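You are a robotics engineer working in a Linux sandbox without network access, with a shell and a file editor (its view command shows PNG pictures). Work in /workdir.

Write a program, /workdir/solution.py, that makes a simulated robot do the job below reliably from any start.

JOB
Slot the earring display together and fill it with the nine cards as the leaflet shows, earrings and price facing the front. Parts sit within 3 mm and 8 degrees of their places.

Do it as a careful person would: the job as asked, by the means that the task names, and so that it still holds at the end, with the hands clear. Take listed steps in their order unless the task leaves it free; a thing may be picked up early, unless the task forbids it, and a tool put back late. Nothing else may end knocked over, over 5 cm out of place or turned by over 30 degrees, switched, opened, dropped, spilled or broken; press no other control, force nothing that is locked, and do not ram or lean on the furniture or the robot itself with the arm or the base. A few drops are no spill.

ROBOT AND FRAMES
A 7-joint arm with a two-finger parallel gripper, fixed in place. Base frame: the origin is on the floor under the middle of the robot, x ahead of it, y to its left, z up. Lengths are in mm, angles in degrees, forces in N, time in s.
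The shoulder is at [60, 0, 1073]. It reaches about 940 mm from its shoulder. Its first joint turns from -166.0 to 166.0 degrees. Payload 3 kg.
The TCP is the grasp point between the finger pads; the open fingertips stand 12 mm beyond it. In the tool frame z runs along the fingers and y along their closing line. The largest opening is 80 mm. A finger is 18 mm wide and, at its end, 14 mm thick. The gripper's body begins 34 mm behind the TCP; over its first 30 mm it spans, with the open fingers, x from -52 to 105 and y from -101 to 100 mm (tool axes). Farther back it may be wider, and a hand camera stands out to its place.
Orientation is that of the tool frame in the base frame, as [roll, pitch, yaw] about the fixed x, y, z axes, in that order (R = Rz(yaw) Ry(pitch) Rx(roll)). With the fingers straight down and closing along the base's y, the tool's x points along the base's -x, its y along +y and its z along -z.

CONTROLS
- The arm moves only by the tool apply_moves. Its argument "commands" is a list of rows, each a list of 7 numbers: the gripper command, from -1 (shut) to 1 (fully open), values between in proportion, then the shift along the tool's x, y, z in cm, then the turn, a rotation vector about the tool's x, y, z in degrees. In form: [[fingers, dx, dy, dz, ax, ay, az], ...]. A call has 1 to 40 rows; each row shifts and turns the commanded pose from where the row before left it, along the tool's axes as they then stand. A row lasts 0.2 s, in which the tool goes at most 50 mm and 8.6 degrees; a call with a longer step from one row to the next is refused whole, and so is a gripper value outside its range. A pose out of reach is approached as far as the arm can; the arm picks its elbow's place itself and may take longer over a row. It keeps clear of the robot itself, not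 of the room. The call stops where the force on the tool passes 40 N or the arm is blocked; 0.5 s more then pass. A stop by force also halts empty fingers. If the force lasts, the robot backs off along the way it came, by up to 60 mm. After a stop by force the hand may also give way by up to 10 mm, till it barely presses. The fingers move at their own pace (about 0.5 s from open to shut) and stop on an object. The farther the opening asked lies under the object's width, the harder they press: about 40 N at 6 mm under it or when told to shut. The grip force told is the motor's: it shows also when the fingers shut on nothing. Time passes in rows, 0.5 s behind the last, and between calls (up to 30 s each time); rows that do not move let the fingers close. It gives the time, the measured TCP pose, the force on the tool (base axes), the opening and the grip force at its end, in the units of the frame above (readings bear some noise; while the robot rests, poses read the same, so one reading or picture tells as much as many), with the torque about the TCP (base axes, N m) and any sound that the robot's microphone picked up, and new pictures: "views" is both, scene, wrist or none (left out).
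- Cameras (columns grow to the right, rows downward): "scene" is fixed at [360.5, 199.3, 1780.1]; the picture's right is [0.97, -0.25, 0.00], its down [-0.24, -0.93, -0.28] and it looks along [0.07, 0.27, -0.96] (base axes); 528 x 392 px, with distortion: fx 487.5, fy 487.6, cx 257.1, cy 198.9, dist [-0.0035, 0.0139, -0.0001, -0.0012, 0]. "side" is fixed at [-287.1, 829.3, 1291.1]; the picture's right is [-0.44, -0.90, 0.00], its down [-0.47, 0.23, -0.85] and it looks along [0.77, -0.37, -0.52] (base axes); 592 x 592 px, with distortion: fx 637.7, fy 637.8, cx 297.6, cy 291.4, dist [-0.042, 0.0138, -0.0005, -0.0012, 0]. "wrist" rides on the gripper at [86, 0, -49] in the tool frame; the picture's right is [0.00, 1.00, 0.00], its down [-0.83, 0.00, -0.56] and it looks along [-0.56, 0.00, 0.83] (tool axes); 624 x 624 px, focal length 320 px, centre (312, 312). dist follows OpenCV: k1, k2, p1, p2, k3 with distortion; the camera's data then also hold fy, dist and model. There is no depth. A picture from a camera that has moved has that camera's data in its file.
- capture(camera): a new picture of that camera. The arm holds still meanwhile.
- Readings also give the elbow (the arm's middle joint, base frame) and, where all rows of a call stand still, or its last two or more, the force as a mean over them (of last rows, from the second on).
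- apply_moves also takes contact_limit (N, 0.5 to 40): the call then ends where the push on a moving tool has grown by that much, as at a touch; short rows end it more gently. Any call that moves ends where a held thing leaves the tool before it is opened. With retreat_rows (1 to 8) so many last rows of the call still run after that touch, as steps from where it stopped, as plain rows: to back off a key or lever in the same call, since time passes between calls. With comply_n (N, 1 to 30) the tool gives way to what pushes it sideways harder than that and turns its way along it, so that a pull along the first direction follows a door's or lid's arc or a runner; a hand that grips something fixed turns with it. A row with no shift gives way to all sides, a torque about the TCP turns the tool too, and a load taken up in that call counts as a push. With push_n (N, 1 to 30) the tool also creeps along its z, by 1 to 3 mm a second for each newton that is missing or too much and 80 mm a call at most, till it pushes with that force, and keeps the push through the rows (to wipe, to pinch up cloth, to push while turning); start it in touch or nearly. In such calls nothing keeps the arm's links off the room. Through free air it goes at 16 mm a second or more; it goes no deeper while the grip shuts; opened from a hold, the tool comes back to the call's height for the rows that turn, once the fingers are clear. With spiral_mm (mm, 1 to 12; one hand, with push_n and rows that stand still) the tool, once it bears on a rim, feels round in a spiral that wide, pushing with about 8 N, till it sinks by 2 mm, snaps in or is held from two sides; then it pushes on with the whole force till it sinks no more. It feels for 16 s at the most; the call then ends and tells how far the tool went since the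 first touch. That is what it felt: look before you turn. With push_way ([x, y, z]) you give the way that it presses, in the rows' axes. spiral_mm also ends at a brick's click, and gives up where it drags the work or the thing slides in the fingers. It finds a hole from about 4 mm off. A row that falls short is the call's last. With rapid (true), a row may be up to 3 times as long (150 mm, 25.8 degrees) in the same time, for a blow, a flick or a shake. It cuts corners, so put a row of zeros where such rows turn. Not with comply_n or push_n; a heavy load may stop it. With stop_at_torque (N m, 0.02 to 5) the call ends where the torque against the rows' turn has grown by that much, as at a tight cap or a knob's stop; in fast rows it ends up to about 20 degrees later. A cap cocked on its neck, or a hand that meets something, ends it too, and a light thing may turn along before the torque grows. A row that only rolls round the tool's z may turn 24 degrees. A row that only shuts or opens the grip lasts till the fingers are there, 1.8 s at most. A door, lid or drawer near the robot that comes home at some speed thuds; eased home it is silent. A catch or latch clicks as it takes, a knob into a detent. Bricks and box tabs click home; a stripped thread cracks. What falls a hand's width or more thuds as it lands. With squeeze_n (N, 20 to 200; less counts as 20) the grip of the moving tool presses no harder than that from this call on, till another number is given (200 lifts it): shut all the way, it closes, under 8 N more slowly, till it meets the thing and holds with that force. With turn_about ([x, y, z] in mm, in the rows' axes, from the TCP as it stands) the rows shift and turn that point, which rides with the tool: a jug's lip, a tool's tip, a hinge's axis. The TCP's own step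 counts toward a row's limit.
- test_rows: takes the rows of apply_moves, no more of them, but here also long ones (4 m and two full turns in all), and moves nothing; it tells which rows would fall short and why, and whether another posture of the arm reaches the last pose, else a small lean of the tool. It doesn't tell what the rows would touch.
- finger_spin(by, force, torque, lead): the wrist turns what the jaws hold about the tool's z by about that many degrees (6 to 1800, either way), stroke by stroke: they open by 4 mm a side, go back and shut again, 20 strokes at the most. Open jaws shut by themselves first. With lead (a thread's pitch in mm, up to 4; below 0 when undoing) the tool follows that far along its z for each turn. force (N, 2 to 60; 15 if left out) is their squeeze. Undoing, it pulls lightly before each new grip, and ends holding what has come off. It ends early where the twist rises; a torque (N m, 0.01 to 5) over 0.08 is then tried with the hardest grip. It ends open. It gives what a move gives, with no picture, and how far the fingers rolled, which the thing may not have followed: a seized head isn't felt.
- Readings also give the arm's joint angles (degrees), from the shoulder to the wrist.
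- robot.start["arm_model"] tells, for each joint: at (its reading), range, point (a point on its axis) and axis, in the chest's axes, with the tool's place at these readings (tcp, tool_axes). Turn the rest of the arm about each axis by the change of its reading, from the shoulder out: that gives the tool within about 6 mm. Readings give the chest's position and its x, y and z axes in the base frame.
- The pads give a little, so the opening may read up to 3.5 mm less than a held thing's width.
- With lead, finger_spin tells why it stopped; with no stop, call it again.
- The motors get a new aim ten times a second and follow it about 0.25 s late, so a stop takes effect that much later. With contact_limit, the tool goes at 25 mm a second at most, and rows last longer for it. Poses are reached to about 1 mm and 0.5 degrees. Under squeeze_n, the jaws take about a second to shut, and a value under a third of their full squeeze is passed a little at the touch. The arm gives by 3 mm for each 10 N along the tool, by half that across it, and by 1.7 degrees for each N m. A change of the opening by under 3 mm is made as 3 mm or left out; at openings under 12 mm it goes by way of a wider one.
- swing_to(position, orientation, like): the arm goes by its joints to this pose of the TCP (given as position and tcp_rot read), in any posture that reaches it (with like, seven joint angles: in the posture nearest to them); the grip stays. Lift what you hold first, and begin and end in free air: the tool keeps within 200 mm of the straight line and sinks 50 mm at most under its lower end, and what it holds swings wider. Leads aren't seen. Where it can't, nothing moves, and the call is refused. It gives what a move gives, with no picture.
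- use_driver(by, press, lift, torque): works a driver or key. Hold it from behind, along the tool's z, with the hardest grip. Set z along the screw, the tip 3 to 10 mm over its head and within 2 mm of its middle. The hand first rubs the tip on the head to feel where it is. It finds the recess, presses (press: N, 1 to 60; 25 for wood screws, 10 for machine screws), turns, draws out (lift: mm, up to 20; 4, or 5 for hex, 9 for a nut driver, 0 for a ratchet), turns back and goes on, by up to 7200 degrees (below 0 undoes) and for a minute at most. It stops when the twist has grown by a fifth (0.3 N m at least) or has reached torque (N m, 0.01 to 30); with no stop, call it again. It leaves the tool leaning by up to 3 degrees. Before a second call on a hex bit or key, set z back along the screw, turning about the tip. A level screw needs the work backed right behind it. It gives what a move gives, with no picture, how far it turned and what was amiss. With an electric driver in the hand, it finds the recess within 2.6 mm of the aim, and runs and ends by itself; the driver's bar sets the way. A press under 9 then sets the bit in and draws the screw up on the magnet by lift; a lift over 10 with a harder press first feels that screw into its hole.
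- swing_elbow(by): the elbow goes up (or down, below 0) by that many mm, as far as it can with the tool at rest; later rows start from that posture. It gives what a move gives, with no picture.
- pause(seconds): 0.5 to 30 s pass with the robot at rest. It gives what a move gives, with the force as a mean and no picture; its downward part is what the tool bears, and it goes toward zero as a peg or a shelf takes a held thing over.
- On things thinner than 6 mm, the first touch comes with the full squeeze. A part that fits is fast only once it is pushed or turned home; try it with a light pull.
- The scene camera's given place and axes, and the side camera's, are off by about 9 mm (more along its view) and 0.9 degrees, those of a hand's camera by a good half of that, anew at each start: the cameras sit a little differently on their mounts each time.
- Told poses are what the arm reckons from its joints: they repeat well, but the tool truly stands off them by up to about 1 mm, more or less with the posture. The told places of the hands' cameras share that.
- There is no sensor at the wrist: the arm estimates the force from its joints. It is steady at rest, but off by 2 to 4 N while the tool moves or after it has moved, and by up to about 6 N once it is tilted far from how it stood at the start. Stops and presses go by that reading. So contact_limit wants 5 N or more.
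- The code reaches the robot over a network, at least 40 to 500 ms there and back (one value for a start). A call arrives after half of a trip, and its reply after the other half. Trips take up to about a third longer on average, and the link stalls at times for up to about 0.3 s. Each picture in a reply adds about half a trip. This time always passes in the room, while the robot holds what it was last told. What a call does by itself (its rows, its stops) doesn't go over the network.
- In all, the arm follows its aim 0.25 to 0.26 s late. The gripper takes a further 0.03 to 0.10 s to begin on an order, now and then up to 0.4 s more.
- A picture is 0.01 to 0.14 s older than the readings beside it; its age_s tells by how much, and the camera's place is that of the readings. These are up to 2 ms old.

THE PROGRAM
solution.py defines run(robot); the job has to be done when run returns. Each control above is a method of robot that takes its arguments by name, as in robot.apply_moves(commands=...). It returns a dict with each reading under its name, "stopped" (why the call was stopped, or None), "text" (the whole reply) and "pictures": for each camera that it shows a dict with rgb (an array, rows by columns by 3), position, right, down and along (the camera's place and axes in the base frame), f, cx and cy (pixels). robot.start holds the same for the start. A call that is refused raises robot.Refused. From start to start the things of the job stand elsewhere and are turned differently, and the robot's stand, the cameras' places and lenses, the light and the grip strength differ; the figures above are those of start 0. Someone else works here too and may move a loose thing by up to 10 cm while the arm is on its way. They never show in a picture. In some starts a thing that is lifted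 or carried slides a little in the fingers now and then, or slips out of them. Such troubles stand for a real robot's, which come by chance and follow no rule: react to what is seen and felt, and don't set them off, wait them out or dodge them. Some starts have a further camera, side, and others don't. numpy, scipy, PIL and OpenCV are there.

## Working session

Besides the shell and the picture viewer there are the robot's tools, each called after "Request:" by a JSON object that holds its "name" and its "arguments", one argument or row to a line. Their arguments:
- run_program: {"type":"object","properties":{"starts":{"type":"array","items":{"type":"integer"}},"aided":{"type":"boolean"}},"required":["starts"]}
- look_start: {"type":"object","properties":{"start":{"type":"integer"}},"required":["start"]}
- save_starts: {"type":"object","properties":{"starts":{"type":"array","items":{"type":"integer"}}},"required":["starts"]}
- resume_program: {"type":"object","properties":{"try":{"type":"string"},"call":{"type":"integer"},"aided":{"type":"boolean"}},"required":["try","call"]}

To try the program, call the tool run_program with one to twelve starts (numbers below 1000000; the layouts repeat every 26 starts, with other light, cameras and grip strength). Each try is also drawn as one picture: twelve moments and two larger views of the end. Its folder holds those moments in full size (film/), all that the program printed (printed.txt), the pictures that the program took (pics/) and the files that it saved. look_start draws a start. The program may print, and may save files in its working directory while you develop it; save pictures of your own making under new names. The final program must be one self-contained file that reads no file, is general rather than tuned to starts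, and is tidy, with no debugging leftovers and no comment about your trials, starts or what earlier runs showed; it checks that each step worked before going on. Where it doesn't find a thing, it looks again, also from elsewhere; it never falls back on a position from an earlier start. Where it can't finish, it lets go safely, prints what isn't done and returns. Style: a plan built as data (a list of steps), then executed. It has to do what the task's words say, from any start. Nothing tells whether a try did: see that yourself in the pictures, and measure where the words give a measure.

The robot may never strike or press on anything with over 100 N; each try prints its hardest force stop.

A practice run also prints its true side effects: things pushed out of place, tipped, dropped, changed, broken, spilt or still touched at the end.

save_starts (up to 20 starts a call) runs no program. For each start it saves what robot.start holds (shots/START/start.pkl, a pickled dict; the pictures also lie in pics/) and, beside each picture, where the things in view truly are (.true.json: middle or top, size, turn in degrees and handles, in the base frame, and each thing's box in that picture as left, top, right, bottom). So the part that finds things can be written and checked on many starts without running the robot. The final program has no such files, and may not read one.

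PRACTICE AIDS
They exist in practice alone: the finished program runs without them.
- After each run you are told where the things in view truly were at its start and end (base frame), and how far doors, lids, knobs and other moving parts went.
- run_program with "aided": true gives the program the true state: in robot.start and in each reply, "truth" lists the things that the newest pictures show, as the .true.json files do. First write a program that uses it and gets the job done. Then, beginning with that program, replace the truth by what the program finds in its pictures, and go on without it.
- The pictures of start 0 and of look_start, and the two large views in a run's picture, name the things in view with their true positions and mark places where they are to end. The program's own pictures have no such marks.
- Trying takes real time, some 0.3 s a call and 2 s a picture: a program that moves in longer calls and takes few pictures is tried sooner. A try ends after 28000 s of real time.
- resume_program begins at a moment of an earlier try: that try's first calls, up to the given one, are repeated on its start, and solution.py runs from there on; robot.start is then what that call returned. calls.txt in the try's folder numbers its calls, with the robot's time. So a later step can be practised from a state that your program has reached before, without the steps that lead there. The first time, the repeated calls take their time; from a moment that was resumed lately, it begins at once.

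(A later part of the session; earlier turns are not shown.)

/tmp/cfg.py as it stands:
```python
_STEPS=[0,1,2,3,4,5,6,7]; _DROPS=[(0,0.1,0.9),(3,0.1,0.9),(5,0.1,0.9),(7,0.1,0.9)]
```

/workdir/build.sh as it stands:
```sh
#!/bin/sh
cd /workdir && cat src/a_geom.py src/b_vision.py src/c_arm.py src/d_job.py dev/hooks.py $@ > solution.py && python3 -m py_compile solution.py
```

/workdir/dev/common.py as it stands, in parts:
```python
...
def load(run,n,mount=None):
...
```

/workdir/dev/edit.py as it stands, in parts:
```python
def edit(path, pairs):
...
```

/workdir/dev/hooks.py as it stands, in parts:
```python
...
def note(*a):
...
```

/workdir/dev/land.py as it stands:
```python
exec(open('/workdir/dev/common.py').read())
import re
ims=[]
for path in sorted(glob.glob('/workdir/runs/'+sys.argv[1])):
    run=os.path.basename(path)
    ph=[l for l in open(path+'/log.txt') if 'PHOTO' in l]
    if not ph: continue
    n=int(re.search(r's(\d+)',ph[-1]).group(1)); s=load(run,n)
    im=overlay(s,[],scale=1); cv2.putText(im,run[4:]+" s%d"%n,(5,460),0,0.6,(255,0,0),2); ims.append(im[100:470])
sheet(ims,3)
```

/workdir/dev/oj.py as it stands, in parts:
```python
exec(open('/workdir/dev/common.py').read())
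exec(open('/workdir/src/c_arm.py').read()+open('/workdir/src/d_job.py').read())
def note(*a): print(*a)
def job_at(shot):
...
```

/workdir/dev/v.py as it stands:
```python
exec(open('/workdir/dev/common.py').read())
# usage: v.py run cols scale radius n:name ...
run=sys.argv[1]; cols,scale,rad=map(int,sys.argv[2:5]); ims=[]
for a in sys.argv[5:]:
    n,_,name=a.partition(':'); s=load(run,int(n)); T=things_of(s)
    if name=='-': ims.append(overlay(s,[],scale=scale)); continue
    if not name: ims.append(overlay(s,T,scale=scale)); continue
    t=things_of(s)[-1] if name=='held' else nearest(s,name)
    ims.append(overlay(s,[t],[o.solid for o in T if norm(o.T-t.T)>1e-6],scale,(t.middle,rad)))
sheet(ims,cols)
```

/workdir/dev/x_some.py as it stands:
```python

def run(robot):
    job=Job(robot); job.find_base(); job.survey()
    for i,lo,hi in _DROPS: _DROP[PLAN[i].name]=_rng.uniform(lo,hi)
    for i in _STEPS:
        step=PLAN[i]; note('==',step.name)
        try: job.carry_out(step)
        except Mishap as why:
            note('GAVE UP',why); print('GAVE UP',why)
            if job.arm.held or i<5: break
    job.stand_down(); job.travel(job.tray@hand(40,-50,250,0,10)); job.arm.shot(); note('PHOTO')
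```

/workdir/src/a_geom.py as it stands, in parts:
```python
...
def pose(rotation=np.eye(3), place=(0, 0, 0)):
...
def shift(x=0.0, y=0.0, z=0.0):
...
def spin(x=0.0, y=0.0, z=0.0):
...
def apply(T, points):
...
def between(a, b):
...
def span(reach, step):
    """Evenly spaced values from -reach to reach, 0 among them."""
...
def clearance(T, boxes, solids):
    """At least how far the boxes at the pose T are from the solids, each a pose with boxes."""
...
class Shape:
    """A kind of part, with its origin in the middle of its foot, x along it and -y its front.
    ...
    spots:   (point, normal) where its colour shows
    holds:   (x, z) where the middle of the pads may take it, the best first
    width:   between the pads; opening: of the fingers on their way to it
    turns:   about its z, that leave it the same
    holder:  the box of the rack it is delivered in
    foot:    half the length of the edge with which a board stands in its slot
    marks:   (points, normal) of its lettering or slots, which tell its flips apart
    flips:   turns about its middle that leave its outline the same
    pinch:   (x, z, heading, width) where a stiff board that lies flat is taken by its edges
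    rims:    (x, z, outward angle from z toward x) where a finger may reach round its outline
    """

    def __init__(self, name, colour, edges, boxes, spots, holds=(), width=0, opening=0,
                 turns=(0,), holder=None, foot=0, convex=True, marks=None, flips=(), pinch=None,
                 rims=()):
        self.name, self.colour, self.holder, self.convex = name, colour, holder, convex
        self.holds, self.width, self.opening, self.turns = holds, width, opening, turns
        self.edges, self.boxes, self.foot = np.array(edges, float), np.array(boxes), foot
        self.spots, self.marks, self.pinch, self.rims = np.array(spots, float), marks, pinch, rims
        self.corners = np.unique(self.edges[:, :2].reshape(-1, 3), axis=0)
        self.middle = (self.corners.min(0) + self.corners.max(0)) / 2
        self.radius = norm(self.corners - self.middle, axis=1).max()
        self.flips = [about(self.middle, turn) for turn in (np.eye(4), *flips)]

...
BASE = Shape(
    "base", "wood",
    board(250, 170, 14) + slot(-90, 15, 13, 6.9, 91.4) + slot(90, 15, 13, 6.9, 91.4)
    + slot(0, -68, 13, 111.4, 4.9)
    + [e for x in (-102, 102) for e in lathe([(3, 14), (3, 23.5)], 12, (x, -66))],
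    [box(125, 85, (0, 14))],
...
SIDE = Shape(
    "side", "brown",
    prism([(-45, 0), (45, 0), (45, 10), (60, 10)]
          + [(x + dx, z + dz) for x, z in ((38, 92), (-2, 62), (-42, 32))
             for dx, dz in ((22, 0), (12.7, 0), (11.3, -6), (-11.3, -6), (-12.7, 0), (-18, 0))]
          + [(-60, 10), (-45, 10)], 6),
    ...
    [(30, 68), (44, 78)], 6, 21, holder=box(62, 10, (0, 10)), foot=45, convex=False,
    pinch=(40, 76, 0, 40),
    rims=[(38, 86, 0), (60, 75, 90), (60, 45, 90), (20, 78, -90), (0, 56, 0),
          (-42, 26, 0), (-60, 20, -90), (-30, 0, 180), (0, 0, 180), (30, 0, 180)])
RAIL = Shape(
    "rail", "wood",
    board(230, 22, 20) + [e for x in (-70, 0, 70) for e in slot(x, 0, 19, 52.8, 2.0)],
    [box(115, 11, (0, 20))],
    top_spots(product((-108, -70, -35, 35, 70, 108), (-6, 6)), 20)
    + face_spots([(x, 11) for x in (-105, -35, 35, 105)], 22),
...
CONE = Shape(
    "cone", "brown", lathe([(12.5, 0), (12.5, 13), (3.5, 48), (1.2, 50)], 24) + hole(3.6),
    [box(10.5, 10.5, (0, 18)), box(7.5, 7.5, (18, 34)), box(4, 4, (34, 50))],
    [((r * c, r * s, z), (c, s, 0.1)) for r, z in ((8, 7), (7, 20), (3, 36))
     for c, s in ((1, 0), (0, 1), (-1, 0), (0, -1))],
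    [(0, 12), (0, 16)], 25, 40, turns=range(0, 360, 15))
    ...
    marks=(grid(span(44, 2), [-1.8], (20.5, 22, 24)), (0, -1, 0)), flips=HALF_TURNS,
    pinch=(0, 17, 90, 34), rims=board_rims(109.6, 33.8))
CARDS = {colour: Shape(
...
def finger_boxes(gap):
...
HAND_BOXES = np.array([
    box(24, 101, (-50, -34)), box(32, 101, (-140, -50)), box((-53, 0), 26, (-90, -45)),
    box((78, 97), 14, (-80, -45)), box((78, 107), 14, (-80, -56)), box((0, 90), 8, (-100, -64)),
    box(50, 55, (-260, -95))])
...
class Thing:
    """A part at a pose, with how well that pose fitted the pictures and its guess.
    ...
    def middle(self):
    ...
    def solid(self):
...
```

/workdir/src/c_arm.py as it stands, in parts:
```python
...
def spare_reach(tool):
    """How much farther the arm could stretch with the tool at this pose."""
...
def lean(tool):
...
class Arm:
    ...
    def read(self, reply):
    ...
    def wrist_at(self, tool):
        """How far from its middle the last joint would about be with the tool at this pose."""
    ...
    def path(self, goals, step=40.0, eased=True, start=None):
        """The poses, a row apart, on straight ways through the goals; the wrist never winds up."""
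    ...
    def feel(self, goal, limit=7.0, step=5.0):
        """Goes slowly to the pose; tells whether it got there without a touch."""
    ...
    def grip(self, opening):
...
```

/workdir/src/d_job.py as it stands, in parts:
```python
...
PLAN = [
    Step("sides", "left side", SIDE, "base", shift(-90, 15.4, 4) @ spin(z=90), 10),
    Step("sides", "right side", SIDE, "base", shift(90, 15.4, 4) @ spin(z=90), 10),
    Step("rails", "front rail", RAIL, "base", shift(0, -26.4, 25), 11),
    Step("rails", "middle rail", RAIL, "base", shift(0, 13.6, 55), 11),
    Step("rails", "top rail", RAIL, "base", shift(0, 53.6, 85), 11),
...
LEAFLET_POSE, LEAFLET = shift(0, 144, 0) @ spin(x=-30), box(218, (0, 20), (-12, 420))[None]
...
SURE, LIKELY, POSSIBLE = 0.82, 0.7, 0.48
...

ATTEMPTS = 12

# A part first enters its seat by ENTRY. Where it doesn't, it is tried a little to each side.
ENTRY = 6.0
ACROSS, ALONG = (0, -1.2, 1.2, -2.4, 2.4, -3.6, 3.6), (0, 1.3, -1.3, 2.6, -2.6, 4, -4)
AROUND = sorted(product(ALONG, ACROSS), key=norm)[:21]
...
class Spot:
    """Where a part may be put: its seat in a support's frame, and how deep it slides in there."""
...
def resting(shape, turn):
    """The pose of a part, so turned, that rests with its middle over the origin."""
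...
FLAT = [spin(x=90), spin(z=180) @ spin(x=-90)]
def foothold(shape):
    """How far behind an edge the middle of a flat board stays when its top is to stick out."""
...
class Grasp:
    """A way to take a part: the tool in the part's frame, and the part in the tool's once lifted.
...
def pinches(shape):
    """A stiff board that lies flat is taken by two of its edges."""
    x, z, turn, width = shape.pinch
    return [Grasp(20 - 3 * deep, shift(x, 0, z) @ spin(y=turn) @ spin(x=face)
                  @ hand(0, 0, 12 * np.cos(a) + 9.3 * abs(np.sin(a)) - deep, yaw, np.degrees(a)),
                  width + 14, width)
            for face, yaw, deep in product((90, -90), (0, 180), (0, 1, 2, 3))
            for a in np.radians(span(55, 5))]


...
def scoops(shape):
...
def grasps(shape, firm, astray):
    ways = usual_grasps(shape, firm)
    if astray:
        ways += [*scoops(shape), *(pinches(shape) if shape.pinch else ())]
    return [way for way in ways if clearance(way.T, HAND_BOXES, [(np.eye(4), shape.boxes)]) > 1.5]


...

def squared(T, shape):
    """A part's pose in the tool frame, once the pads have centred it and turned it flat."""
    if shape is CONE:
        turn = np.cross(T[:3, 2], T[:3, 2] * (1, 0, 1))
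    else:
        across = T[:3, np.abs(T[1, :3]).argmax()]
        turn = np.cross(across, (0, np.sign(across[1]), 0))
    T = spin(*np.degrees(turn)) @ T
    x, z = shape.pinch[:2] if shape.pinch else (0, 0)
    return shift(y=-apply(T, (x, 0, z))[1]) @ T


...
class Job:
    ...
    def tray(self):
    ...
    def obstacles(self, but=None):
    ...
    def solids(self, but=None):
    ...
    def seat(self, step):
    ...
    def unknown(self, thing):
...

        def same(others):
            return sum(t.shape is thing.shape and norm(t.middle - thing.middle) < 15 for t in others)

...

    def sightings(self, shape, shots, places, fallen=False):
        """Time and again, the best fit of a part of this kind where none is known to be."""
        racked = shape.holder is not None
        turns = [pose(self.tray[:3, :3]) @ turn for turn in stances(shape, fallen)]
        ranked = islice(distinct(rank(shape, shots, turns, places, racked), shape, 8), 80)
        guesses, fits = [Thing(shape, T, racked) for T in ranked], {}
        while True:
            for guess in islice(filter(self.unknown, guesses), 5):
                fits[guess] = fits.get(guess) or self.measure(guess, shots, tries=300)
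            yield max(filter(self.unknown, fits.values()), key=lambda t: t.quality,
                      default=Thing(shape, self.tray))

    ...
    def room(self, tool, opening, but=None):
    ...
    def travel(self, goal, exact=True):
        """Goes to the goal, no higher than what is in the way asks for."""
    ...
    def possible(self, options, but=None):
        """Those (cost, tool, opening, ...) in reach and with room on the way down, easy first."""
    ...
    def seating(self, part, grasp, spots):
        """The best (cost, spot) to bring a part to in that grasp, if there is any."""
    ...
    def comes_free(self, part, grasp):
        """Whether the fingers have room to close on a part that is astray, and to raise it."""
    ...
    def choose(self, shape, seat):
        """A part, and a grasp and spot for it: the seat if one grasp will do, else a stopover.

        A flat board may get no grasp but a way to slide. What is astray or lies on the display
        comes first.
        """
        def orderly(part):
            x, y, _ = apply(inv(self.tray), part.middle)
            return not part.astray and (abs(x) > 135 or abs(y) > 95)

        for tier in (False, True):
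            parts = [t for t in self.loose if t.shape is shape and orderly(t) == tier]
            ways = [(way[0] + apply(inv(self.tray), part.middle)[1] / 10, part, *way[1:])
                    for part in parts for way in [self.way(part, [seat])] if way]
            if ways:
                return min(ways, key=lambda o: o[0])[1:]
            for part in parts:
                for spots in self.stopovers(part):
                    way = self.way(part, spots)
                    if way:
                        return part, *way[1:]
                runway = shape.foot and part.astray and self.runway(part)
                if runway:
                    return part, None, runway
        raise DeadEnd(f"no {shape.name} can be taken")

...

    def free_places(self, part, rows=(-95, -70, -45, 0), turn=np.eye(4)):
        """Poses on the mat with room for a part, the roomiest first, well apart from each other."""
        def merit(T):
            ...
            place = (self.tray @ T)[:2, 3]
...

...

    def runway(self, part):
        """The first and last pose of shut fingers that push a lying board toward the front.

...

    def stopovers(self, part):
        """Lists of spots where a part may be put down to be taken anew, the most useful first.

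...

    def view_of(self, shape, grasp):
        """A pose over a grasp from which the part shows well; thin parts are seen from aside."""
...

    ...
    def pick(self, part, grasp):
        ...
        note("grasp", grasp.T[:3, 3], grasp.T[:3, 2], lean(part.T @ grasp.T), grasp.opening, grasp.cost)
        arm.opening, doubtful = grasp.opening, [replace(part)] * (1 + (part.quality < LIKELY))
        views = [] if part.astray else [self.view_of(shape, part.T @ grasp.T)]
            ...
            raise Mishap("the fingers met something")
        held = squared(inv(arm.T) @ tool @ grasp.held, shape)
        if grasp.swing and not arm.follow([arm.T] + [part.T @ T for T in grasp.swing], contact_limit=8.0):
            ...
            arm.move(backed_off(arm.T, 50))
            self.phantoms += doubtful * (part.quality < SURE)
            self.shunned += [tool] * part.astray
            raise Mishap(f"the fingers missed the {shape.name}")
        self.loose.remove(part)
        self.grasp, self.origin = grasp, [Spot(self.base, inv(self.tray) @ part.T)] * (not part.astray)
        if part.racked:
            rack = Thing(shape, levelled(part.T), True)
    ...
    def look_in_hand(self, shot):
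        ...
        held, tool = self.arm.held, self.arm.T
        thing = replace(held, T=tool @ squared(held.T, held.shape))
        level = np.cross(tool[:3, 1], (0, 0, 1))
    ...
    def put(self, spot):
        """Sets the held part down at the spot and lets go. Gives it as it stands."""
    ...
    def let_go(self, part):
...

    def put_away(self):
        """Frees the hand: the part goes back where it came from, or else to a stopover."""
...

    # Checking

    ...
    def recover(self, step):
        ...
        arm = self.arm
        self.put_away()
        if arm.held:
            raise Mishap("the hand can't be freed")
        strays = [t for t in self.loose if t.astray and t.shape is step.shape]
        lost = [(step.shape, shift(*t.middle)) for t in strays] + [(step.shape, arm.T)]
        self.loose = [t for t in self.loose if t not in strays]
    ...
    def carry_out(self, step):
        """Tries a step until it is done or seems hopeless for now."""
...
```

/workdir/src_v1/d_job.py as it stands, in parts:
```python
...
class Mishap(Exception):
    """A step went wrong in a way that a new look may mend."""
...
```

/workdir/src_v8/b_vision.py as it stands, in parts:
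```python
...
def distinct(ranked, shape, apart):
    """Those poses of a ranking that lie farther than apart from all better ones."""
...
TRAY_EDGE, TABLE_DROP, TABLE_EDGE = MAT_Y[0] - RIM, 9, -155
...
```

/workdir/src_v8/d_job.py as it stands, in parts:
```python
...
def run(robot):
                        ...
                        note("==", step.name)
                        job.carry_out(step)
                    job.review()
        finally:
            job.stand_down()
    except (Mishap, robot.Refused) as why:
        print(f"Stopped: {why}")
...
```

```bash
cd /workdir && grep "found plaque" runs/050_start6/log.txt | cut -c1-70; python3 - <<'EOF'
import sys; sys.path.insert(0,'dev')
from edit import edit
edit('src/a_geom.py',[
('''    pinch:   (x, z, heading, width) where a stiff board that lies flat is taken by its edges''',
 '''    pinches: (x, z, heading, width) where a stiff board that lies flat is taken by its edges'''),
('flips=(), pinch=None,\n','flips=(), pinches=(),\n'),
('self.spots, self.marks, self.pinch, self.rims = np.array(spots, float), marks, pinch, rims',
 'self.spots, self.marks = np.array(spots, float), marks\n        self.pinches, self.rims = pinches, rims'),
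(('''    pinch=(40, 76, 0, 40),''','''RAIL = Shape('''),'''    pinches=[(40, 76, 0, 40), (-2, 28, 90, 56), (-42, 13, 90, 26)])
'''),
('pinch=(0, 17, 90, 34), rims=','pinches=[(x, 17, 90, 34) for x in (0, -25, 25)], rims='),
])
edit('src/d_job.py',[
('''    x, z, turn, width = shape.pinch
''',''),
('''                  width + 14, width)
            for face, yaw''','''                  width + 14, width)
            for x, z, turn, width in shape.pinches
            for face, yaw'''),
('Grasp(20 - 3 * deep, shift(x, 0, z) @ spin(y=turn)','Grasp(20 - 3 * deep + abs(x) / 10, shift(x, 0, z) @ spin(y=turn)'),
('''        ways += [*scoops(shape), *(pinches(shape) if shape.pinch else ())]
''','''        ways += scoops(shape) + pinches(shape)
'''),
('''def squared(T, shape):''','''def squared(T, shape, grasp):'''),
('''    x, z = shape.pinch[:2] if shape.pinch else (0, 0)
    return shift(y=-apply(T, (x, 0, z))[1]) @ T
''','''    return shift(y=-(T @ inv(grasp.held))[1, 3]) @ T
'''),
('held = squared(inv(arm.T) @ tool @ grasp.held, shape)','held = squared(inv(arm.T) @ tool @ grasp.held, shape, grasp)'),
('squared(held.T, held.shape))','squared(held.T, held.shape, self.grasp))'),
(('''        def same(others):''','''    def sightings('''),
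'''        def alike(others):
            return [t for t in others if t.shape is thing.shape]

        known = alike(self.loose + list(self.placed.values()))
        failures = sum(t.astray == thing.astray and norm(t.middle - thing.middle) < thing.shape.radius
                       and clearance(*thing.solid, [t.solid]) < 4 for t in alike(self.phantoms))
        return room > -3 and failures < 2 and all(norm(t.middle - thing.middle) > 15 for t in known)

'''),
(('''    def stopovers(self, part):''','''    def view_of('''),
'''    def stopovers(self, part, seats):
        """Lists of spots where a part may be put down to be taken anew, the most useful first.

        A board goes into an empty rack, or is laid flat so that it can be taken on to the seats,
        or is left to tip over with its top to the front. A cone is stood up on the mat, leaning
        no more than lets it fall upright, or else laid so that it can be stood up.
        """
        shape = part.shape

        def leading_to(spots, poses):
            ways = [(T, self.way(Thing(shape, self.tray @ T, astray=bool(shape.foot)), spots))
                    for T in poses]
            return [Spot(self.base, T, cost=way[0]) for T, way in ways if way]

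        def laid(turns, rows=ROOMY_ROWS, count=2):
            return [T @ resting(shape, turn) for turn in turns
                    for T in islice(self.free_places(part, rows, resting(shape, turn)), count)]

        yield [Spot(rack, np.eye(4), shape.holder[1, 2], norm(rack.T[:2, 3]) / 20)
               for rack in self.emptied if rack.shape is shape
               and all(norm(t.T[:3, 3] - rack.T[:3, 3]) > 15 for t in self.loose)]
        if shape is RAIL:
            yield [Spot(self.base, T) for T in laid([np.eye(4)])]
        elif shape is SIDE:
            yield leading_to(seats, laid([spin(z=a) @ turn for a in span(90, 45) for turn in FLAT]))
        elif shape is CONE:
            leaning = [spin(z=a) @ spin(y=tilt) for a in range(0, 360, 90) for tilt in (12, 24)]
            standing = [Spot(self.base, T, cost=between(T[:3, 2], (0, 0, 1)) / 4)
                        for T in laid([np.eye(4)] + leaning)]
            yield standing
            yield leading_to(standing, laid([spin(z=a) @ spin(y=104.4) for a in range(0, 360, 45)]))
        elif part.astray:
            if shape.pinches:
                yield leading_to(seats, laid(FLAT, [TRAY_EDGE + foothold(shape)], 4))
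            tipped = [spin(z=-a) @ spin(x=20) @ spin(y=a) for a in (90, 180, 270)]
            places = self.free_places(part, [-90], resting(shape, FLAT[0]))
            yield [Spot(self.base, T @ shift(*apply(turn, (0, 20, 0))[:2]) @ resting(shape, turn))
                   for T in islice(places, 3) for turn in tipped]

'''),
('for spots in self.stopovers(part):\n                    way = self.way','for spots in self.stopovers(part, [seat]):\n                    way = self.way'),
('rows=(-95, -70, -45, 0), turn=np.eye(4)):','rows, turn):'),
('''ATTEMPTS = 12
''','''ATTEMPTS = 12

# The lines across the mat along which room for putting a part down is looked for.
ROOMY_ROWS = (-95, -70, -45, 0)
'''),
(('''    def put_away(self):''','''    # Checking'''),
'''    def put_away(self, seats=()):
        """Frees the hand: the part goes back where it came from, or to a stopover, or is at
        least set down gently where there is room."""
        arm, held = self.arm, self.arm.held
        if not held:
            return
        part = replace(held, T=arm.T @ held.T)
        for spots in chain([self.origin], self.stopovers(part, seats)):
            try:
                way = self.seating(part, replace(self.grasp, held=held.T), spots)
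                if way:
                    self.put(way[1])
            except Mishap as why:
                print(f"putting the {held.shape.name} away: {why}")
            if not arm.held:
                return
        turn = resting(part.shape, pose((inv(self.tray) @ arm.T @ held.T)[:3, :3]))
        tool = self.tray @ next(self.free_places(part, ROOMY_ROWS, turn)) @ turn @ inv(held.T)
        self.travel(shift(z=40) @ tool, exact=False)
        arm.feel(shift(z=-60) @ arm.T)
        self.let_go(replace(held, T=arm.T @ held.T))

'''),
('''        self.put_away()
        if arm.held:
            raise Mishap("the hand can't be freed")
''','''        self.put_away([self.seat(step)])
'''),
('''        self.put_away()
        if self.arm.held:
            self.arm.feel(shift(z=-250) @ self.arm.T)
            self.arm.grip(self.grasp.opening)
''','''        self.put_away()
'''),
])
edit('dev/x_some.py',[('''        try: job.carry_out(step)
        except Mishap as why:
            note('GAVE UP',why); print('GAVE UP',why)
            if job.arm.held or i<5: break
''','''        job.carry_out(step)
        if step.name not in job.placed:
            note('GAVE UP')
            if i<5: break
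''')])
open('dev/hooks.py','a').write('''def print(*a,_p=print,**k):
    if 'file' in k or str(a[0]).startswith(('All is','Not done','Stopped')) or _LOUD: _p(*a,**k)
    else: _p(*a,file=open('said.txt','a'))
_LOUD=False
''')
EOF
grep -n "pinch\b" src/*.py; python3 dev/lies.py 050_start4 050_start5 050_start6 050_start7 2>&1 | grep -v rail
```

```text
[s8 c18] found plaque (275.0 -53.5 -0.1) 0.99
[s15 c40] found plaque (274.6 -53.5 -0.1) 1.00
[s23 c57] found plaque (274.9 -53.2 -0.1) 1.00
[s42 c102] found plaque (274.8 -53.2 -0.1) 1.00
[s60 c149] found plaque (274.7 -53.4 -0.0) 0.98
[s78 c196] found plaque (275.0 -53.3 -0.1) 1.00
[s96 c242] found plaque (274.4 -53.2 -0.1) 1.00
[s138 c377] found plaque (275.0 -55.7 -0.1) 1.00
[s146 c394] found plaque (274.9 -55.6 -0.1) 0.99
[s166 c467] found plaque (274.7 -55.6 -0.1) 0.99
[s194 c555] found plaque (224.6 -60.1 0.0) 0.74
[s201 c570] found plaque (217.9 -59.6 0.1) 0.80
[s208 c585] found plaque (237.8 -60.4 0.0) 0.72
[s215 c600] found plaque (194.7 -60.0 0.0) 0.72
[s222 c615] found plaque (240.1 -60.2 0.0) 0.74
050_start4 34 side [-218.   69.   17.] [-6.  8.  0.] 1   other part
Traceback (most recent call last):
  File "/workdir/dev/lies.py", line 19, in <module>
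    else: step=next(st for st in PLAN if st.shape is shape and st.name not in j.placed)
               ~~~~^^^^^^^^^^^^^^^^^^^^^^^^^^^^^^^^^^^^^^^^^^^^^^^^^^^^^^^^^^^^^^^^^^^^
StopIteration
```

```bash
cd /workdir && python3 - <<'EOF'
s=open('dev/lies.py').read()
s=s.replace("            else: step=next(st for st in PLAN if st.shape is shape and st.name not in j.placed)\n","            else:\n                step=next((st for st in PLAN if st.shape is shape and st.name not in j.placed),None); j.emptied+=[t for t in j.loose if t.shape is shape and t.racked]; j.loose=[t for t in j.loose if t.shape is not shape]\n                if step is None or shape is RAIL: continue\n")
open('dev/lies.py','w').write(s)
EOF
python3 dev/lies.py 050_start4 050_start5 050_start6 050_start7 2>&1
```

```text
050_start4 34 side [-218.   69.   17.] [-6.  8.  0.] 2   no side can be taken
050_start4 725 plaque [ 51. -60.  28.] [ 2. -6.  8.] 2   grasp [-3.  0. 42.] [-0. -0. -1.] lean 11 open 15 -> [ -0. -68.   4.] [0. 0. 1.] 10 1.6s
050_start5 26 side [-216.   -2.   23.] [ 4. -9.  0.] 2   grasp [40. 12. 76.] [ 0. -1. -1.] lean 40 open 54 -> [-90.  15.   4.] [0. 0. 1.] 10 2.2s
050_start5 133 plaque [135. -62.  31.] [ 1. -7.  7.] 3   grasp [-1.  0. 40.] [ 0. -0. -1.] lean 41 open 19 -> [  0. -68.   4.] [0. 0. 1.] 10 1.0s
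050_start6 35 side [-185.    0.   27.] [ 7. -6.  2.] 2   no side can be taken
050_start6 240 plaque [227. -59.  24.] [ 1. -2. 10.] 3   grasp [ 0. -0. 40.] [-0.  0. -1.] lean 13 open 19 -> [  0. -68.   4.] [0. 0. 1.] 10 1.1s
050_start7 26 side [-216.   69.   17.] [-6.  8.  0.] 2   no side can be taken
```

```bash
cd /workdir && python3 dev/v.py 050_start7 2 1 0 24:- 26: >/dev/null; cat > /tmp/m.py <<'EOF'
exec(open('/workdir/dev/lies.py').read().split("for run in")[0])
for run,n in (('050_start7',33),('050_start6',38)):
    s=load(run,n); j=job_at(s); p=next(t for t in j.loose if t.astray)
    print(apply(inv(j.tray),p.middle),len(j.loose))
    rows=[]
    for g in grasps(SIDE,True,True):
        if g.opening<25: continue
        T=p.T@g.T
        if T[2,2]>-0.56: continue
        S=j.solids(p); h=clearance(T,HAND_BOXES,S); f=clearance(T,finger_boxes(g.opening),S); hl=clearance(T,HAND_BOXES,[(j.tray@LEAFLET_POSE,LEAFLET)])
        rows.append((round(min(h,f),1),g.width,round(lean(T)),'h%.0f l%.0f f%.1f'%(h,hl,f),'far %.0f'%spare_reach(T),'wr %.0f'%j.arm.wrist_at(T), 'z%.0f'%g.T[1,3],bool(next(j.possible([(0,T,g.opening)],p),0)),j.comes_free(p,g)))
    for w in (40,56,26): print(*sorted([r for r in rows if r[1]==w],reverse=True)[:2],sep='\n')
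EOF
python3 /tmp/m.py | sed 's/np.float64//g'
```

```text
[-216.   69.   17.] 16
((-14.7), 40, 34, 'h-15 l-15 f-3.3', 'far 65', 'wr 31', 'z-15', False, np.False_)
((-14.7), 40, 34, 'h-15 l-15 f-3.3', 'far 65', 'wr -149', 'z-15', False, np.False_)
((1.9), 56, 43, 'h7 l71 f1.9', 'far 62', 'wr -57', 'z-15', True, True)
((1.9), 56, 38, 'h13 l68 f1.9', 'far 64', 'wr -57', 'z-15', True, True)
((4.3), 26, 4, 'h47 l81 f4.3', 'far 81', 'wr 126', 'z-14', True, True)
((4.3), 26, 4, 'h40 l81 f4.3', 'far 81', 'wr -54', 'z-14', True, True)
[-185.    0.   27.] 16
((0.7), 40, 15, 'h6 l57 f0.7', 'far 76', 'wr -177', 'z14', False, True)
((0.7), 40, 15, 'h30 l57 f0.7', 'far 76', 'wr 3', 'z14', True, True)
((0.4), 56, 37, 'h3 l96 f0.4', 'far 105', 'wr -86', 'z15', True, True)
((0.0), 56, 42, 'h6 l99 f0.0', 'far 111', 'wr -86', 'z15', True, True)
((19.2), 26, 37, 'h23 l135 f19.2', 'far 105', 'wr -83', 'z15', True, True)
((19.1), 26, 32, 'h26 l128 f19.1', 'far 99', 'wr -83', 'z15', True, True)
```

View /workdir/v1.png

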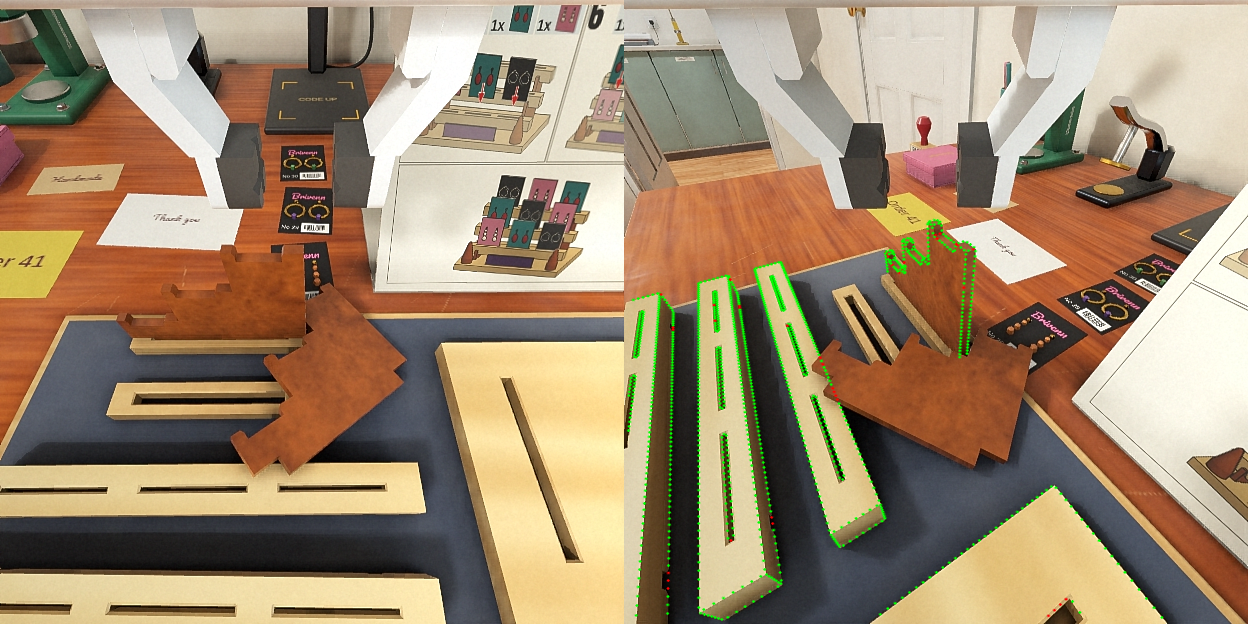

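```bash
cd /workdir && python3 - <<'EOF'
import sys; sys.path.insert(0,'dev')
from edit import edit
edit('src/d_job.py',[
(('''    def free_places(self, part, rows, turn):''','''    def runway('''),
'''    def free_places(self, part, places, turn):
        """Those of the places with room for a part so turned, the best first, well apart."""
        everything = self.obstacles(part)
        on_base = [solid for solid in everything if solid[1] is not BASE.boxes]
        rated = []
        for T in places:
            there = self.tray @ T @ turn
            room = clearance(there, part.shape.boxes, on_base if T[2, 3] else everything)
            effort = abs(norm(there[:2, 3]) - 560) / 10 + norm(there[:2, 3] - part.middle[:2]) / 15
            rated += [(effort - min(room, 90), T)] * (room > 4)
        return distinct((T for _, T in sorted(rated, key=lambda r: r[0])), part.shape, 60)

'''),
('''# The lines across the mat along which room for putting a part down is looked for.
ROOMY_ROWS = (-95, -70, -45, 0)
''','''# Where room for putting a part down is looked for.
ON_MAT = [shift(x, y, 0) for x in span(330, 15) for y in (-95, -70, -45, 0)]
ON_BASE = [shift(x, y, 14) for x in span(45, 15) for y in (-30, 0, 30)]
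'''),
('def laid(turns, rows=ROOMY_ROWS, count=2):','def laid(turns, places=ON_MAT, count=2):'),
('self.free_places(part, rows, resting(shape, turn))','self.free_places(part, places, resting(shape, turn))'),
('''            yield leading_to(seats, laid([spin(z=a) @ turn for a in span(90, 45) for turn in FLAT]))
''','''            turns = [spin(z=a) @ turn for a in span(90, 45) for turn in FLAT]
            yield leading_to(seats, laid(turns, ON_MAT + ON_BASE))
'''),
('''                yield leading_to(seats, laid(FLAT, [TRAY_EDGE + foothold(shape)], 4))
''','''                brink = [shift(x, TRAY_EDGE + foothold(shape), 0) for x in span(330, 15)]
                yield leading_to(seats, laid(FLAT, brink, 4))
'''),
('''self.free_places(part, [-90], resting(shape, FLAT[0]))''','''self.free_places(part, ON_MAT[::4], resting(shape, FLAT[0]))'''),
('''        tool = self.tray @ next(self.free_places(part, ROOMY_ROWS, turn)) @ turn @ inv(held.T)
''','''        place = next(self.free_places(part, ON_MAT + ON_BASE, turn), shift(-270, -45, 20))
        tool = self.tray @ place @ turn @ inv(held.T)
'''),
])
edit('src/d_job.py',[
('ON_MAT = [shift(x, y, 0) for x in span(330, 15) for y in (-95, -70, -45, 0)]','AT_FRONT = [shift(x, -95, 0) for x in span(330, 15)]\nON_MAT = [shift(y=y) @ T for T in AT_FRONT for y in (0, 25, 50, 95)]'),
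('ON_MAT[::4]','AT_FRONT'),
('''                brink = [shift(x, TRAY_EDGE + foothold(shape), 0) for x in span(330, 15)]
''','''                brink = [shift(T[0, 3], TRAY_EDGE + foothold(shape)) for T in AT_FRONT]
'''),
])
EOF
sed -n '/^def distinct/,/^MAT_X/p' src/b_vision.py; python3 dev/lies.py 050_start4 050_start6 050_start7 2>&1 | grep side
```

```text
def distinct(ranked, shape, apart):
    """Those poses of a ranking that lie farther than apart from all better ones."""
    marks = np.full((1, 2, 3), np.inf)
    for T in ranked:
        mark = apply(T, [shape.middle, shape.middle + (0, 0, 20)])
        if norm(mark - marks, axis=2).max(1).min() > apart:
            marks = np.concatenate([marks, mark[None]])
            yield T


MAT_X, MAT_Y, RIM = 392, (-130, 112), 8
050_start4 34 side [-218.   69.   17.] [-6.  8.  0.] 2Traceback (most recent call last):
```

```bash
cd /workdir && python3 dev/lies.py 050_start7 2>&1 | tail -8
```

```text
    print(run,n,name,v[:3],(v[6:9]*10),len(j.emptied),end=''); tell(j,p,step)
                                                               ~~~~^^^^^^^^^^
  File "<string>", line 15, in tell
  File "<string>", line 714, in choose
  File "<string>", line 795, in stopovers
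  File "<string>", line 786, in laid
  File "<string>", line 743, in free_places
TypeError: can't multiply sequence by non-int of type 'numpy.bool'
```

```bash
cd /workdir && python3 - <<'EOF'
import sys; sys.path.insert(0,'dev')
from edit import edit
edit('src/d_job.py',[
('''            rated += [(effort - min(room, 90), T)] * (room > 4)
''','''            if room > 4:
                rated.append((effort - min(room, 90), T))
'''),
('''            self.phantoms += doubtful * (part.quality < SURE)
            self.shunned += [tool] * part.astray
''','''            if part.quality < SURE:
                self.phantoms += doubtful
            if part.astray:
                self.shunned.append(tool)
'''),
('''[replace(part)] * (1 + (part.quality < LIKELY))''','''[replace(part)] * (2 if part.quality < LIKELY else 1)'''),
('''        self.grasp, self.origin = grasp, [Spot(self.base, inv(self.tray) @ part.T)] * (not part.astray)
''','''        self.grasp = grasp
        self.origin = [] if part.astray else [Spot(self.base, inv(self.tray) @ part.T)]
'''),
])
EOF
grep -n "\] \* " src/*.py; python3 dev/lies.py 050_start4 050_start6 050_start7 2>&1 | grep side
```

```text
src/b_vision.py:163:        across = way[:, ::-1] * (-1, 1)
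src/b_vision.py:165:        line = pixels[:, None] + t[:, None] * across[:, None]
src/b_vision.py:177:        return local, pixels + np.where(found, offset, 0)[:, None] * across, across, found, \
src/b_vision.py:205:                   for shot, guess in zip(shots, firsts or [result] * len(shots))]
src/b_vision.py:241:                    firsts=[replace(thing, T=T)] * len(shots)) for T in guesses),
src/b_vision.py:385:        pixels = flat * (1 + k[0] * r2 + k[1] * r2 ** 2) * picture["f"] \
src/c_arm.py:38:    up = tool[2, :3] * (1, 0, 1)
src/d_job.py:206:        turn = np.cross(T[:3, 2], T[:3, 2] * (1, 0, 1))
src/d_job.py:349:        home = shift(*arm.T[:2, 3] * (360 / norm(arm.T[:2, 3]) - 1), 30) @ arm.T
src/d_job.py:691:        aside = grasp[:3, 1] * -np.sign(grasp[:3, 1] @ (self.tray[:3, 1] + self.tray[:3, 0] / 2))
src/d_job.py:699:        arm.opening, doubtful = grasp.opening, [replace(part)] * (2 if part.quality < LIKELY else 1)
050_start4 34 side [-218.   69.   17.] [-6.  8.  0.] 2   grasp [-42. -12.  13.] [ 0.  1. -0.] lean 3 open 40 -> [ 31. -30.  17.] [-1. -0.  0.] 0.0 39.0s
050_start6 35 side [-185.    0.   27.] [ 7. -6.  2.] 2   grasp [-42.  10.  13.] [ 0. -1.  0.] lean 18 open 40 -> [63. 33. 17.] [-1. -1.  0.] 0.0 39.7s
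050_start7 26 side [-216.   69.   17.] [-6.  8.  0.] 2   grasp [-42. -12.  13.] [ 0.  1. -0.] lean 3 open 40 -> [-12.  63.  17.] [-1. -1.  0.] 0.0 43.8s
```

```bash
cd /workdir && echo "_STEPS=[7,0,1]; _DROPS=[(0,0.0,0.9),(1,0.3,0.95),(7,0.0,0.5)]" > /tmp/cfg.py; ./build.sh dev/x_drop.py dev/x_some.py /tmp/cfg.py
```

```text
(no output)
```

Request:
{"name": "run_program", "arguments": {
  "starts": [8,9,12,14],
  "aided": true
}}

```text
start 8: the program ran to its end; ended at 641 s after 252 calls; force stops 0; side effects: none; picture: runs/051_start8/film.png
truly, at the start (base frame, mm): stepped side middle [324.0, 684.0, 805.0], turned -135.0 degrees; stepped side middle [356.0, 716.0, 805.0], turned -135.0 degrees; slotted rail middle [164.0, 626.0, 769.0], turned -40.0 degrees; pink display card middle [618.0, 308.0, 795.0], turned -45.0 degrees; teal display card middle [671.0, 254.0, 795.0], turned -45.0 degrees; black display card middle [725.0, 201.0, 795.0], turned -45.0 degrees; slotted rail middle [259.0, 615.0, 769.0], turned -46.0 degrees; teal display card middle [707.0, 289.0, 795.0], turned -45.0 degrees; black display card middle [760.0, 236.0, 795.0], turned -45.0 degrees; pink display card middle [653.0, 343.0, 795.0], turned -45.0 degrees; slotted rail middle [291.0, 647.0, 769.0], turned -45.0 degrees; black display card middle [795.0, 271.0, 795.0], turned -45.0 degrees; pink display card middle [689.0, 378.0, 795.0], turned -45.0 degrees; teal display card middle [742.0, 325.0, 795.0], turned -45.0 degrees; price plaque middle [639.0, 221.0, 776.0], turned -45.0 degrees; ring cone middle [528.0, 257.0, 784.0], turned 22.0 degrees
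truly, at the end (base frame, mm): stepped side middle [431.0, 530.0, 809.0], turned -45.0 degrees; stepped side middle [559.0, 403.0, 809.0], turned -45.0 degrees; slotted rail middle [165.0, 626.0, 769.0], turned -40.0 degrees; pink display card middle [619.0, 309.0, 795.0], turned -45.0 degrees; teal display card middle [673.0, 255.0, 795.0], turned -45.0 degrees; black display card middle [726.0, 202.0, 795.0], turned -45.0 degrees; slotted rail middle [259.0, 615.0, 769.0], turned -46.0 degrees; teal display card middle [708.0, 291.0, 795.0], turned -45.0 degrees; black display card middle [762.0, 238.0, 795.0], turned -45.0 degrees; pink display card middle [654.0, 344.0, 795.0], turned -45.0 degrees; slotted rail middle [291.0, 647.0, 769.0], turned -45.0 degrees; black display card middle [797.0, 273.0, 795.0], turned -45.0 degrees; pink display card middle [689.0, 380.0, 795.0], turned -45.0 degrees; teal display card middle [743.0, 326.0, 795.0], turned -45.0 degrees; price plaque middle [437.0, 408.0, 780.0], turned -45.0 degrees; ring cone middle [529.0, 259.0, 784.0], turned 22.0 degrees

start 9: the program ran to its end; ended at 721 s after 263 calls; force stops 0; side effects: none; picture: runs/051_start9/film.png
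truly, at the start (base frame, mm): stepped side middle [288.0, 720.0, 805.0], turned -135.0 degrees; stepped side middle [320.0, 752.0, 805.0], turned -135.0 degrees; slotted rail middle [116.0, 673.0, 769.0], turned 125.0 degrees; pink display card middle [582.0, 343.0, 795.0], turned -45.0 degrees; teal display card middle [636.0, 290.0, 795.0], turned -45.0 degrees; black display card middle [689.0, 236.0, 795.0], turned -45.0 degrees; slotted rail middle [223.0, 651.0, 769.0], turned -46.0 degrees; teal display card middle [671.0, 325.0, 795.0], turned -45.0 degrees; black display card middle [725.0, 271.0, 795.0], turned -45.0 degrees; pink display card middle [618.0, 378.0, 795.0], turned -45.0 degrees; slotted rail middle [255.0, 682.0, 769.0], turned -45.0 degrees; black display card middle [760.0, 307.0, 795.0], turned -45.0 degrees; pink display card middle [653.0, 414.0, 795.0], turned -45.0 degrees; teal display card middle [707.0, 360.0, 795.0], turned -45.0 degrees; price plaque middle [603.0, 257.0, 776.0], turned -45.0 degrees; ring cone middle [553.0, 205.0, 784.0], turned 4.0 degrees
truly, at the end (base frame, mm): stepped side middle [395.0, 565.0, 809.0], turned -45.0 degrees; stepped side middle [522.0, 438.0, 809.0], turned -45.0 degrees; slotted rail middle [116.0, 673.0, 769.0], turned 125.0 degrees; pink display card middle [582.0, 342.0, 795.0], turned -45.0 degrees; teal display card middle [635.0, 289.0, 795.0], turned -45.0 degrees; black display card middle [689.0, 235.0, 795.0], turned -45.0 degrees; slotted rail middle [223.0, 651.0, 769.0], turned -46.0 degrees; teal display card middle [670.0, 324.0, 795.0], turned -45.0 degrees; black display card middle [724.0, 271.0, 795.0], turned -45.0 degrees; pink display card middle [617.0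, 378.0, 795.0], turned -45.0 degrees; slotted rail middle [255.0, 682.0, 769.0], turned -45.0 degrees; black display card middle [759.0, 306.0, 795.0], turned -45.0 degrees; pink display card middle [652.0, 413.0, 795.0], turned -45.0 degrees; teal display card middle [706.0, 360.0, 795.0], turned -45.0 degrees; price plaque middle [399.0, 442.0, 780.0], turned -45.0 degrees; ring cone middle [553.0, 205.0, 784.0], turned 4.0 degrees

start 12: the program ran to its end; ended at 837 s after 307 calls; force stops 0; side effects: none; picture: runs/051_start12/film.png
truly, at the start (base frame, mm): stepped side middle [394.0, 685.0, 805.0], turned -135.0 degrees; stepped side middle [426.0, 716.0, 805.0], turned -135.0 degrees; slotted rail middle [298.0, 583.0, 769.0], turned -44.0 degrees; pink display card middle [688.0, 308.0, 795.0], turned -45.0 degrees; teal display card middle [742.0, 254.0, 795.0], turned -45.0 degrees; black display card middle [795.0, 201.0, 795.0], turned -45.0 degrees; slotted rail middle [329.0, 615.0, 769.0], turned -46.0 degrees; teal display card middle [777.0, 290.0, 795.0], turned -45.0 degrees; black display card middle [831.0, 236.0, 795.0], turned -45.0 degrees; pink display card middle [724.0, 343.0, 795.0], turned -45.0 degrees; slotted rail middle [361.0, 647.0, 769.0], turned -45.0 degrees; black display card middle [866.0, 271.0, 795.0], turned -45.0 degrees; pink display card middle [759.0, 378.0, 795.0], turned -45.0 degrees; teal display card middle [813.0, 325.0, 795.0], turned -45.0 degrees; price plaque middle [709.0, 221.0, 776.0], turned -45.0 degrees; ring cone middle [658.0, 225.0, 784.0], turned -126.0 degrees
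truly, at the end (base frame, mm): stepped side middle [501.0, 529.0, 809.0], turned -45.0 degrees; stepped side middle [629.0, 402.0, 809.0], turned -45.0 degrees; slotted rail middle [298.0, 583.0, 769.0], turned -44.0 degrees; pink display card middle [688.0, 307.0, 795.0], turned -45.0 degrees; teal display card middle [741.0, 254.0, 795.0], turned -45.0 degrees; black display card middle [795.0, 200.0, 795.0], turned -45.0 degrees; slotted rail middle [329.0, 615.0, 769.0], turned -46.0 degrees; teal display card middle [777.0, 289.0, 795.0], turned -45.0 degrees; black display card middle [830.0, 235.0, 795.0], turned -45.0 degrees; pink display card middle [723.0, 342.0, 795.0], turned -45.0 degrees; slotted rail middle [361.0, 647.0, 769.0], turned -45.0 degrees; black display card middle [865.0, 271.0, 795.0], turned -45.0 degrees; pink display card middle [758.0, 378.0, 795.0], turned -45.0 degrees; teal display card middle [812.0, 324.0, 795.0], turned -45.0 degrees; price plaque middle [506.0, 407.0, 780.0], turned -45.0 degrees; ring cone middle [658.0, 225.0, 784.0], turned -126.0 degrees

start 14: the program ran to its end; ended at 822 s after 278 calls; force stops 0; side effects: none; picture: runs/051_start14/film.png
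truly, at the start (base frame, mm): stepped side middle [394.0, 614.0, 805.0], turned -135.0 degrees; stepped side middle [426.0, 646.0, 805.0], turned -135.0 degrees; slotted rail middle [298.0, 513.0, 769.0], turned -44.0 degrees; pink display card middle [688.0, 237.0, 795.0], turned -45.0 degrees; teal display card middle [742.0, 184.0, 795.0], turned -45.0 degrees; black display card middle [795.0, 130.0, 795.0], turned -45.0 degrees; slotted rail middle [329.0, 545.0, 769.0], turned -46.0 degrees; teal display card middle [777.0, 219.0, 795.0], turned -45.0 degrees; black display card middle [831.0, 165.0, 795.0], turned -45.0 degrees; pink display card middle [724.0, 272.0, 795.0], turned -45.0 degrees; slotted rail middle [361.0, 576.0, 769.0], turned -45.0 degrees; black display card middle [866.0, 201.0, 795.0], turned -45.0 degrees; pink display card middle [759.0, 308.0, 795.0], turned -45.0 degrees; teal display card middle [813.0, 254.0, 795.0], turned -45.0 degrees; price plaque middle [709.0, 151.0, 776.0], turned -45.0 degrees; ring cone middle [600.0, 203.0, 784.0], turned 120.0 degrees
truly, at the end (base frame, mm): stepped side middle [501.0, 458.0, 809.0], turned -45.0 degrees; stepped side middle [628.0, 331.0, 809.0], turned -45.0 degrees; slotted rail middle [298.0, 513.0, 769.0], turned -44.0 degrees; pink display card middle [688.0, 236.0, 795.0], turned -45.0 degrees; teal display card middle [741.0, 183.0, 795.0], turned -45.0 degrees; black display card middle [795.0, 129.0, 795.0], turned -45.0 degrees; slotted rail middle [329.0, 545.0, 769.0], turned -46.0 degrees; teal display card middle [777.0, 218.0, 795.0], turned -45.0 degrees; black display card middle [830.0, 165.0, 795.0], turned -45.0 degrees; pink display card middle [723.0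, 272.0, 795.0], turned -45.0 degrees; slotted rail middle [361.0, 576.0, 769.0], turned -45.0 degrees; black display card middle [865.0, 200.0, 795.0], turned -45.0 degrees; pink display card middle [758.0, 307.0, 795.0], turned -45.0 degrees; teal display card middle [812.0, 254.0, 795.0], turned -45.0 degrees; price plaque middle [717.0, 167.0, 766.0], turned -45.0 degrees; ring cone middle [600.0, 203.0, 784.0], turned 120.0 degrees
```

```bash
cd /workdir && ./rc.sh '051_*' | cut -c1-420; python3 dev/land.py '051_*'
```

```text
## 051_start12
plaque: [s12]!plaque slipped  G(0 -0 40)(0  -1)l0 [c48]gap2.9 in3 h0 CHECK1.5/2/0.95
left side: [s26]!side slipped  srch0.22/0.85 
  [s41]lies(-197 61 17)n(-.2 -.2 -1)top(-.7 .7 0)q0.84 G(-42 -14 13)(.5 .9 0)l17 [c124]gap24.6 stop(-12 62 17) srch0.24/0.90 
  [s53]lies(-44 30 16)n(  -1)top(-.7 -.7 0)q0.89 G(40 -13 76)(0 .7 -.7)l45 [c159]gap39.0 in9 in4 h-0 CHECK1.1/0/0.89
right side: [s65]!side slipped  srch0.26/0.89 
  [s80]lies(-132 55 60)n(-.6 .8 .1)top(.1 -.1 1)q0.89 G(40 -12 76)(0 .6 -.8)l41 [c240]gap39.0 [s84]!arm did not get there (out of reac in9 in4 h-0 G(30 -0 74)(0  -1)l0 [c283]gap6.1 in4 h-1 CHECK1.0/0/0.86
## 051_start14
plaque: [s11]!plaque slipped  [s15]!no plaque can be taken [s19]!no plaque can be taken GAVE UP
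left side: [s30]!side slipped  srch0.31/0.92 
  [s46]lies(-181 32 19)n(-.1 -.3 -1)top(-1 .2 0)q0.91 G(-2 -12 28)(.3 1 0)l1 [c122]gap54.7 stop(91 0 17) srch0.11/0.91 
  [s58]lies(45 -1 17)n(0 0 -1)top(-1 0 )q0.93 G(40 -13 76)(0 .6 -.8)l50 [c155]gap39.0 in10 in4 h-0 CHECK1.1/0/0.93
right side: [s70]!side slipped  srch0.18/0.94 
  [s86]lies(5 10 16)n(0 0 1)top(.8 -.5 )q0.93 G(40 13 76)( -.8 -.6)l35 [c242]gap39.0 in8 in3 h-1 CHECK0.7/0/0.92
## 051_start8
plaque: [s11]!plaque slipped  G(0 -0 40)(0  -1)l0 [c54]gap3.7 in3 h1 CHECK1.0/1/0.99
left side: [s24]!side slipped  srch0.21/0.94 
  [s39]lies(-71 4 17)n(0 0 1)top(1 -.3 )q0.91 G(40 13 76)( -.8 -.6)l40 [c135]gap39.1 in4 h0 CHECK1.2/0/0.76
right side: [s54]!side slipped  srch0.28/0.89 
  [s69]lies(60 20 60)n(-1 .1 )top(  1)q0.9 G(30 0 74)( 0 -1)l0 [c220]gap6.0 in11 in4 h-1 CHECK0.5/0/0.91
## 051_start9
plaque: [s11]!plaque slipped  G(-32 0 40)(.3 0 -.9)l20 [c50]gap3.1 in4 h2 CHECK0.5/0/0.97
left side: [s26]!side slipped  srch0.22/0.93 
  [s41]lies(-46 12 16)n(0 0 1)top(1 0 )q0.9 G(40 13 76)( -.6 -.8)l50 [c130]gap39.0 in4 h-1 CHECK0.8/0/0.85
right side: [s53]!side slipped  srch0.24/0.92 
  [s68]lies(4 26 16)n(  -1)top(-1 .1 0)q0.97 G(40 -12 76)( 1 0)l0 [c209]gap39.0 stop(-16 30 17) srch0.16/0.94 
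  [s80]lies(30 31 17)n(0  -1)top(1 0 0)q0.92 G(40 -13 76)(0 .8 -.6)l40 [c241]gap39.0 in6 h-0 CHECK0.6/0/0.93
```

```bash
cd /workdir && grep -n "found plaque\|DROP" runs/051_start14/log.txt | head -6| cut -c1-90; python3 dev/v.py 051_start14 2 2 150 15:plaque 14:plaque 2>&1 | tail -1 || true; ls runs/051_start14/s01[2-9].pkl
```

```text
17:[s8 c18] found plaque (275.0 -54.5 -0.1) 0.99
25:[s11 c29] DROP plaque 0.16 (253.2 -56.2 60.0)
44:[s15 c39] found plaque (278.3 -32.6 -0.0) 0.71
63:[s19 c48] found plaque (273.4 -32.6 0.0) 0.74
92:[s30 c76] DROP left side 0.75 (-121.1 17.2 49.7)
146:[s70 c195] DROP right side 0.63 (-21.0 32.9 119.7)
ValueError: min() iterable argument is empty
runs/051_start14/s012.pkl
runs/051_start14/s013.pkl
runs/051_start14/s014.pkl
runs/051_start14/s015.pkl
runs/051_start14/s016.pkl
runs/051_start14/s017.pkl
runs/051_start14/s018.pkl
runs/051_start14/s019.pkl
```

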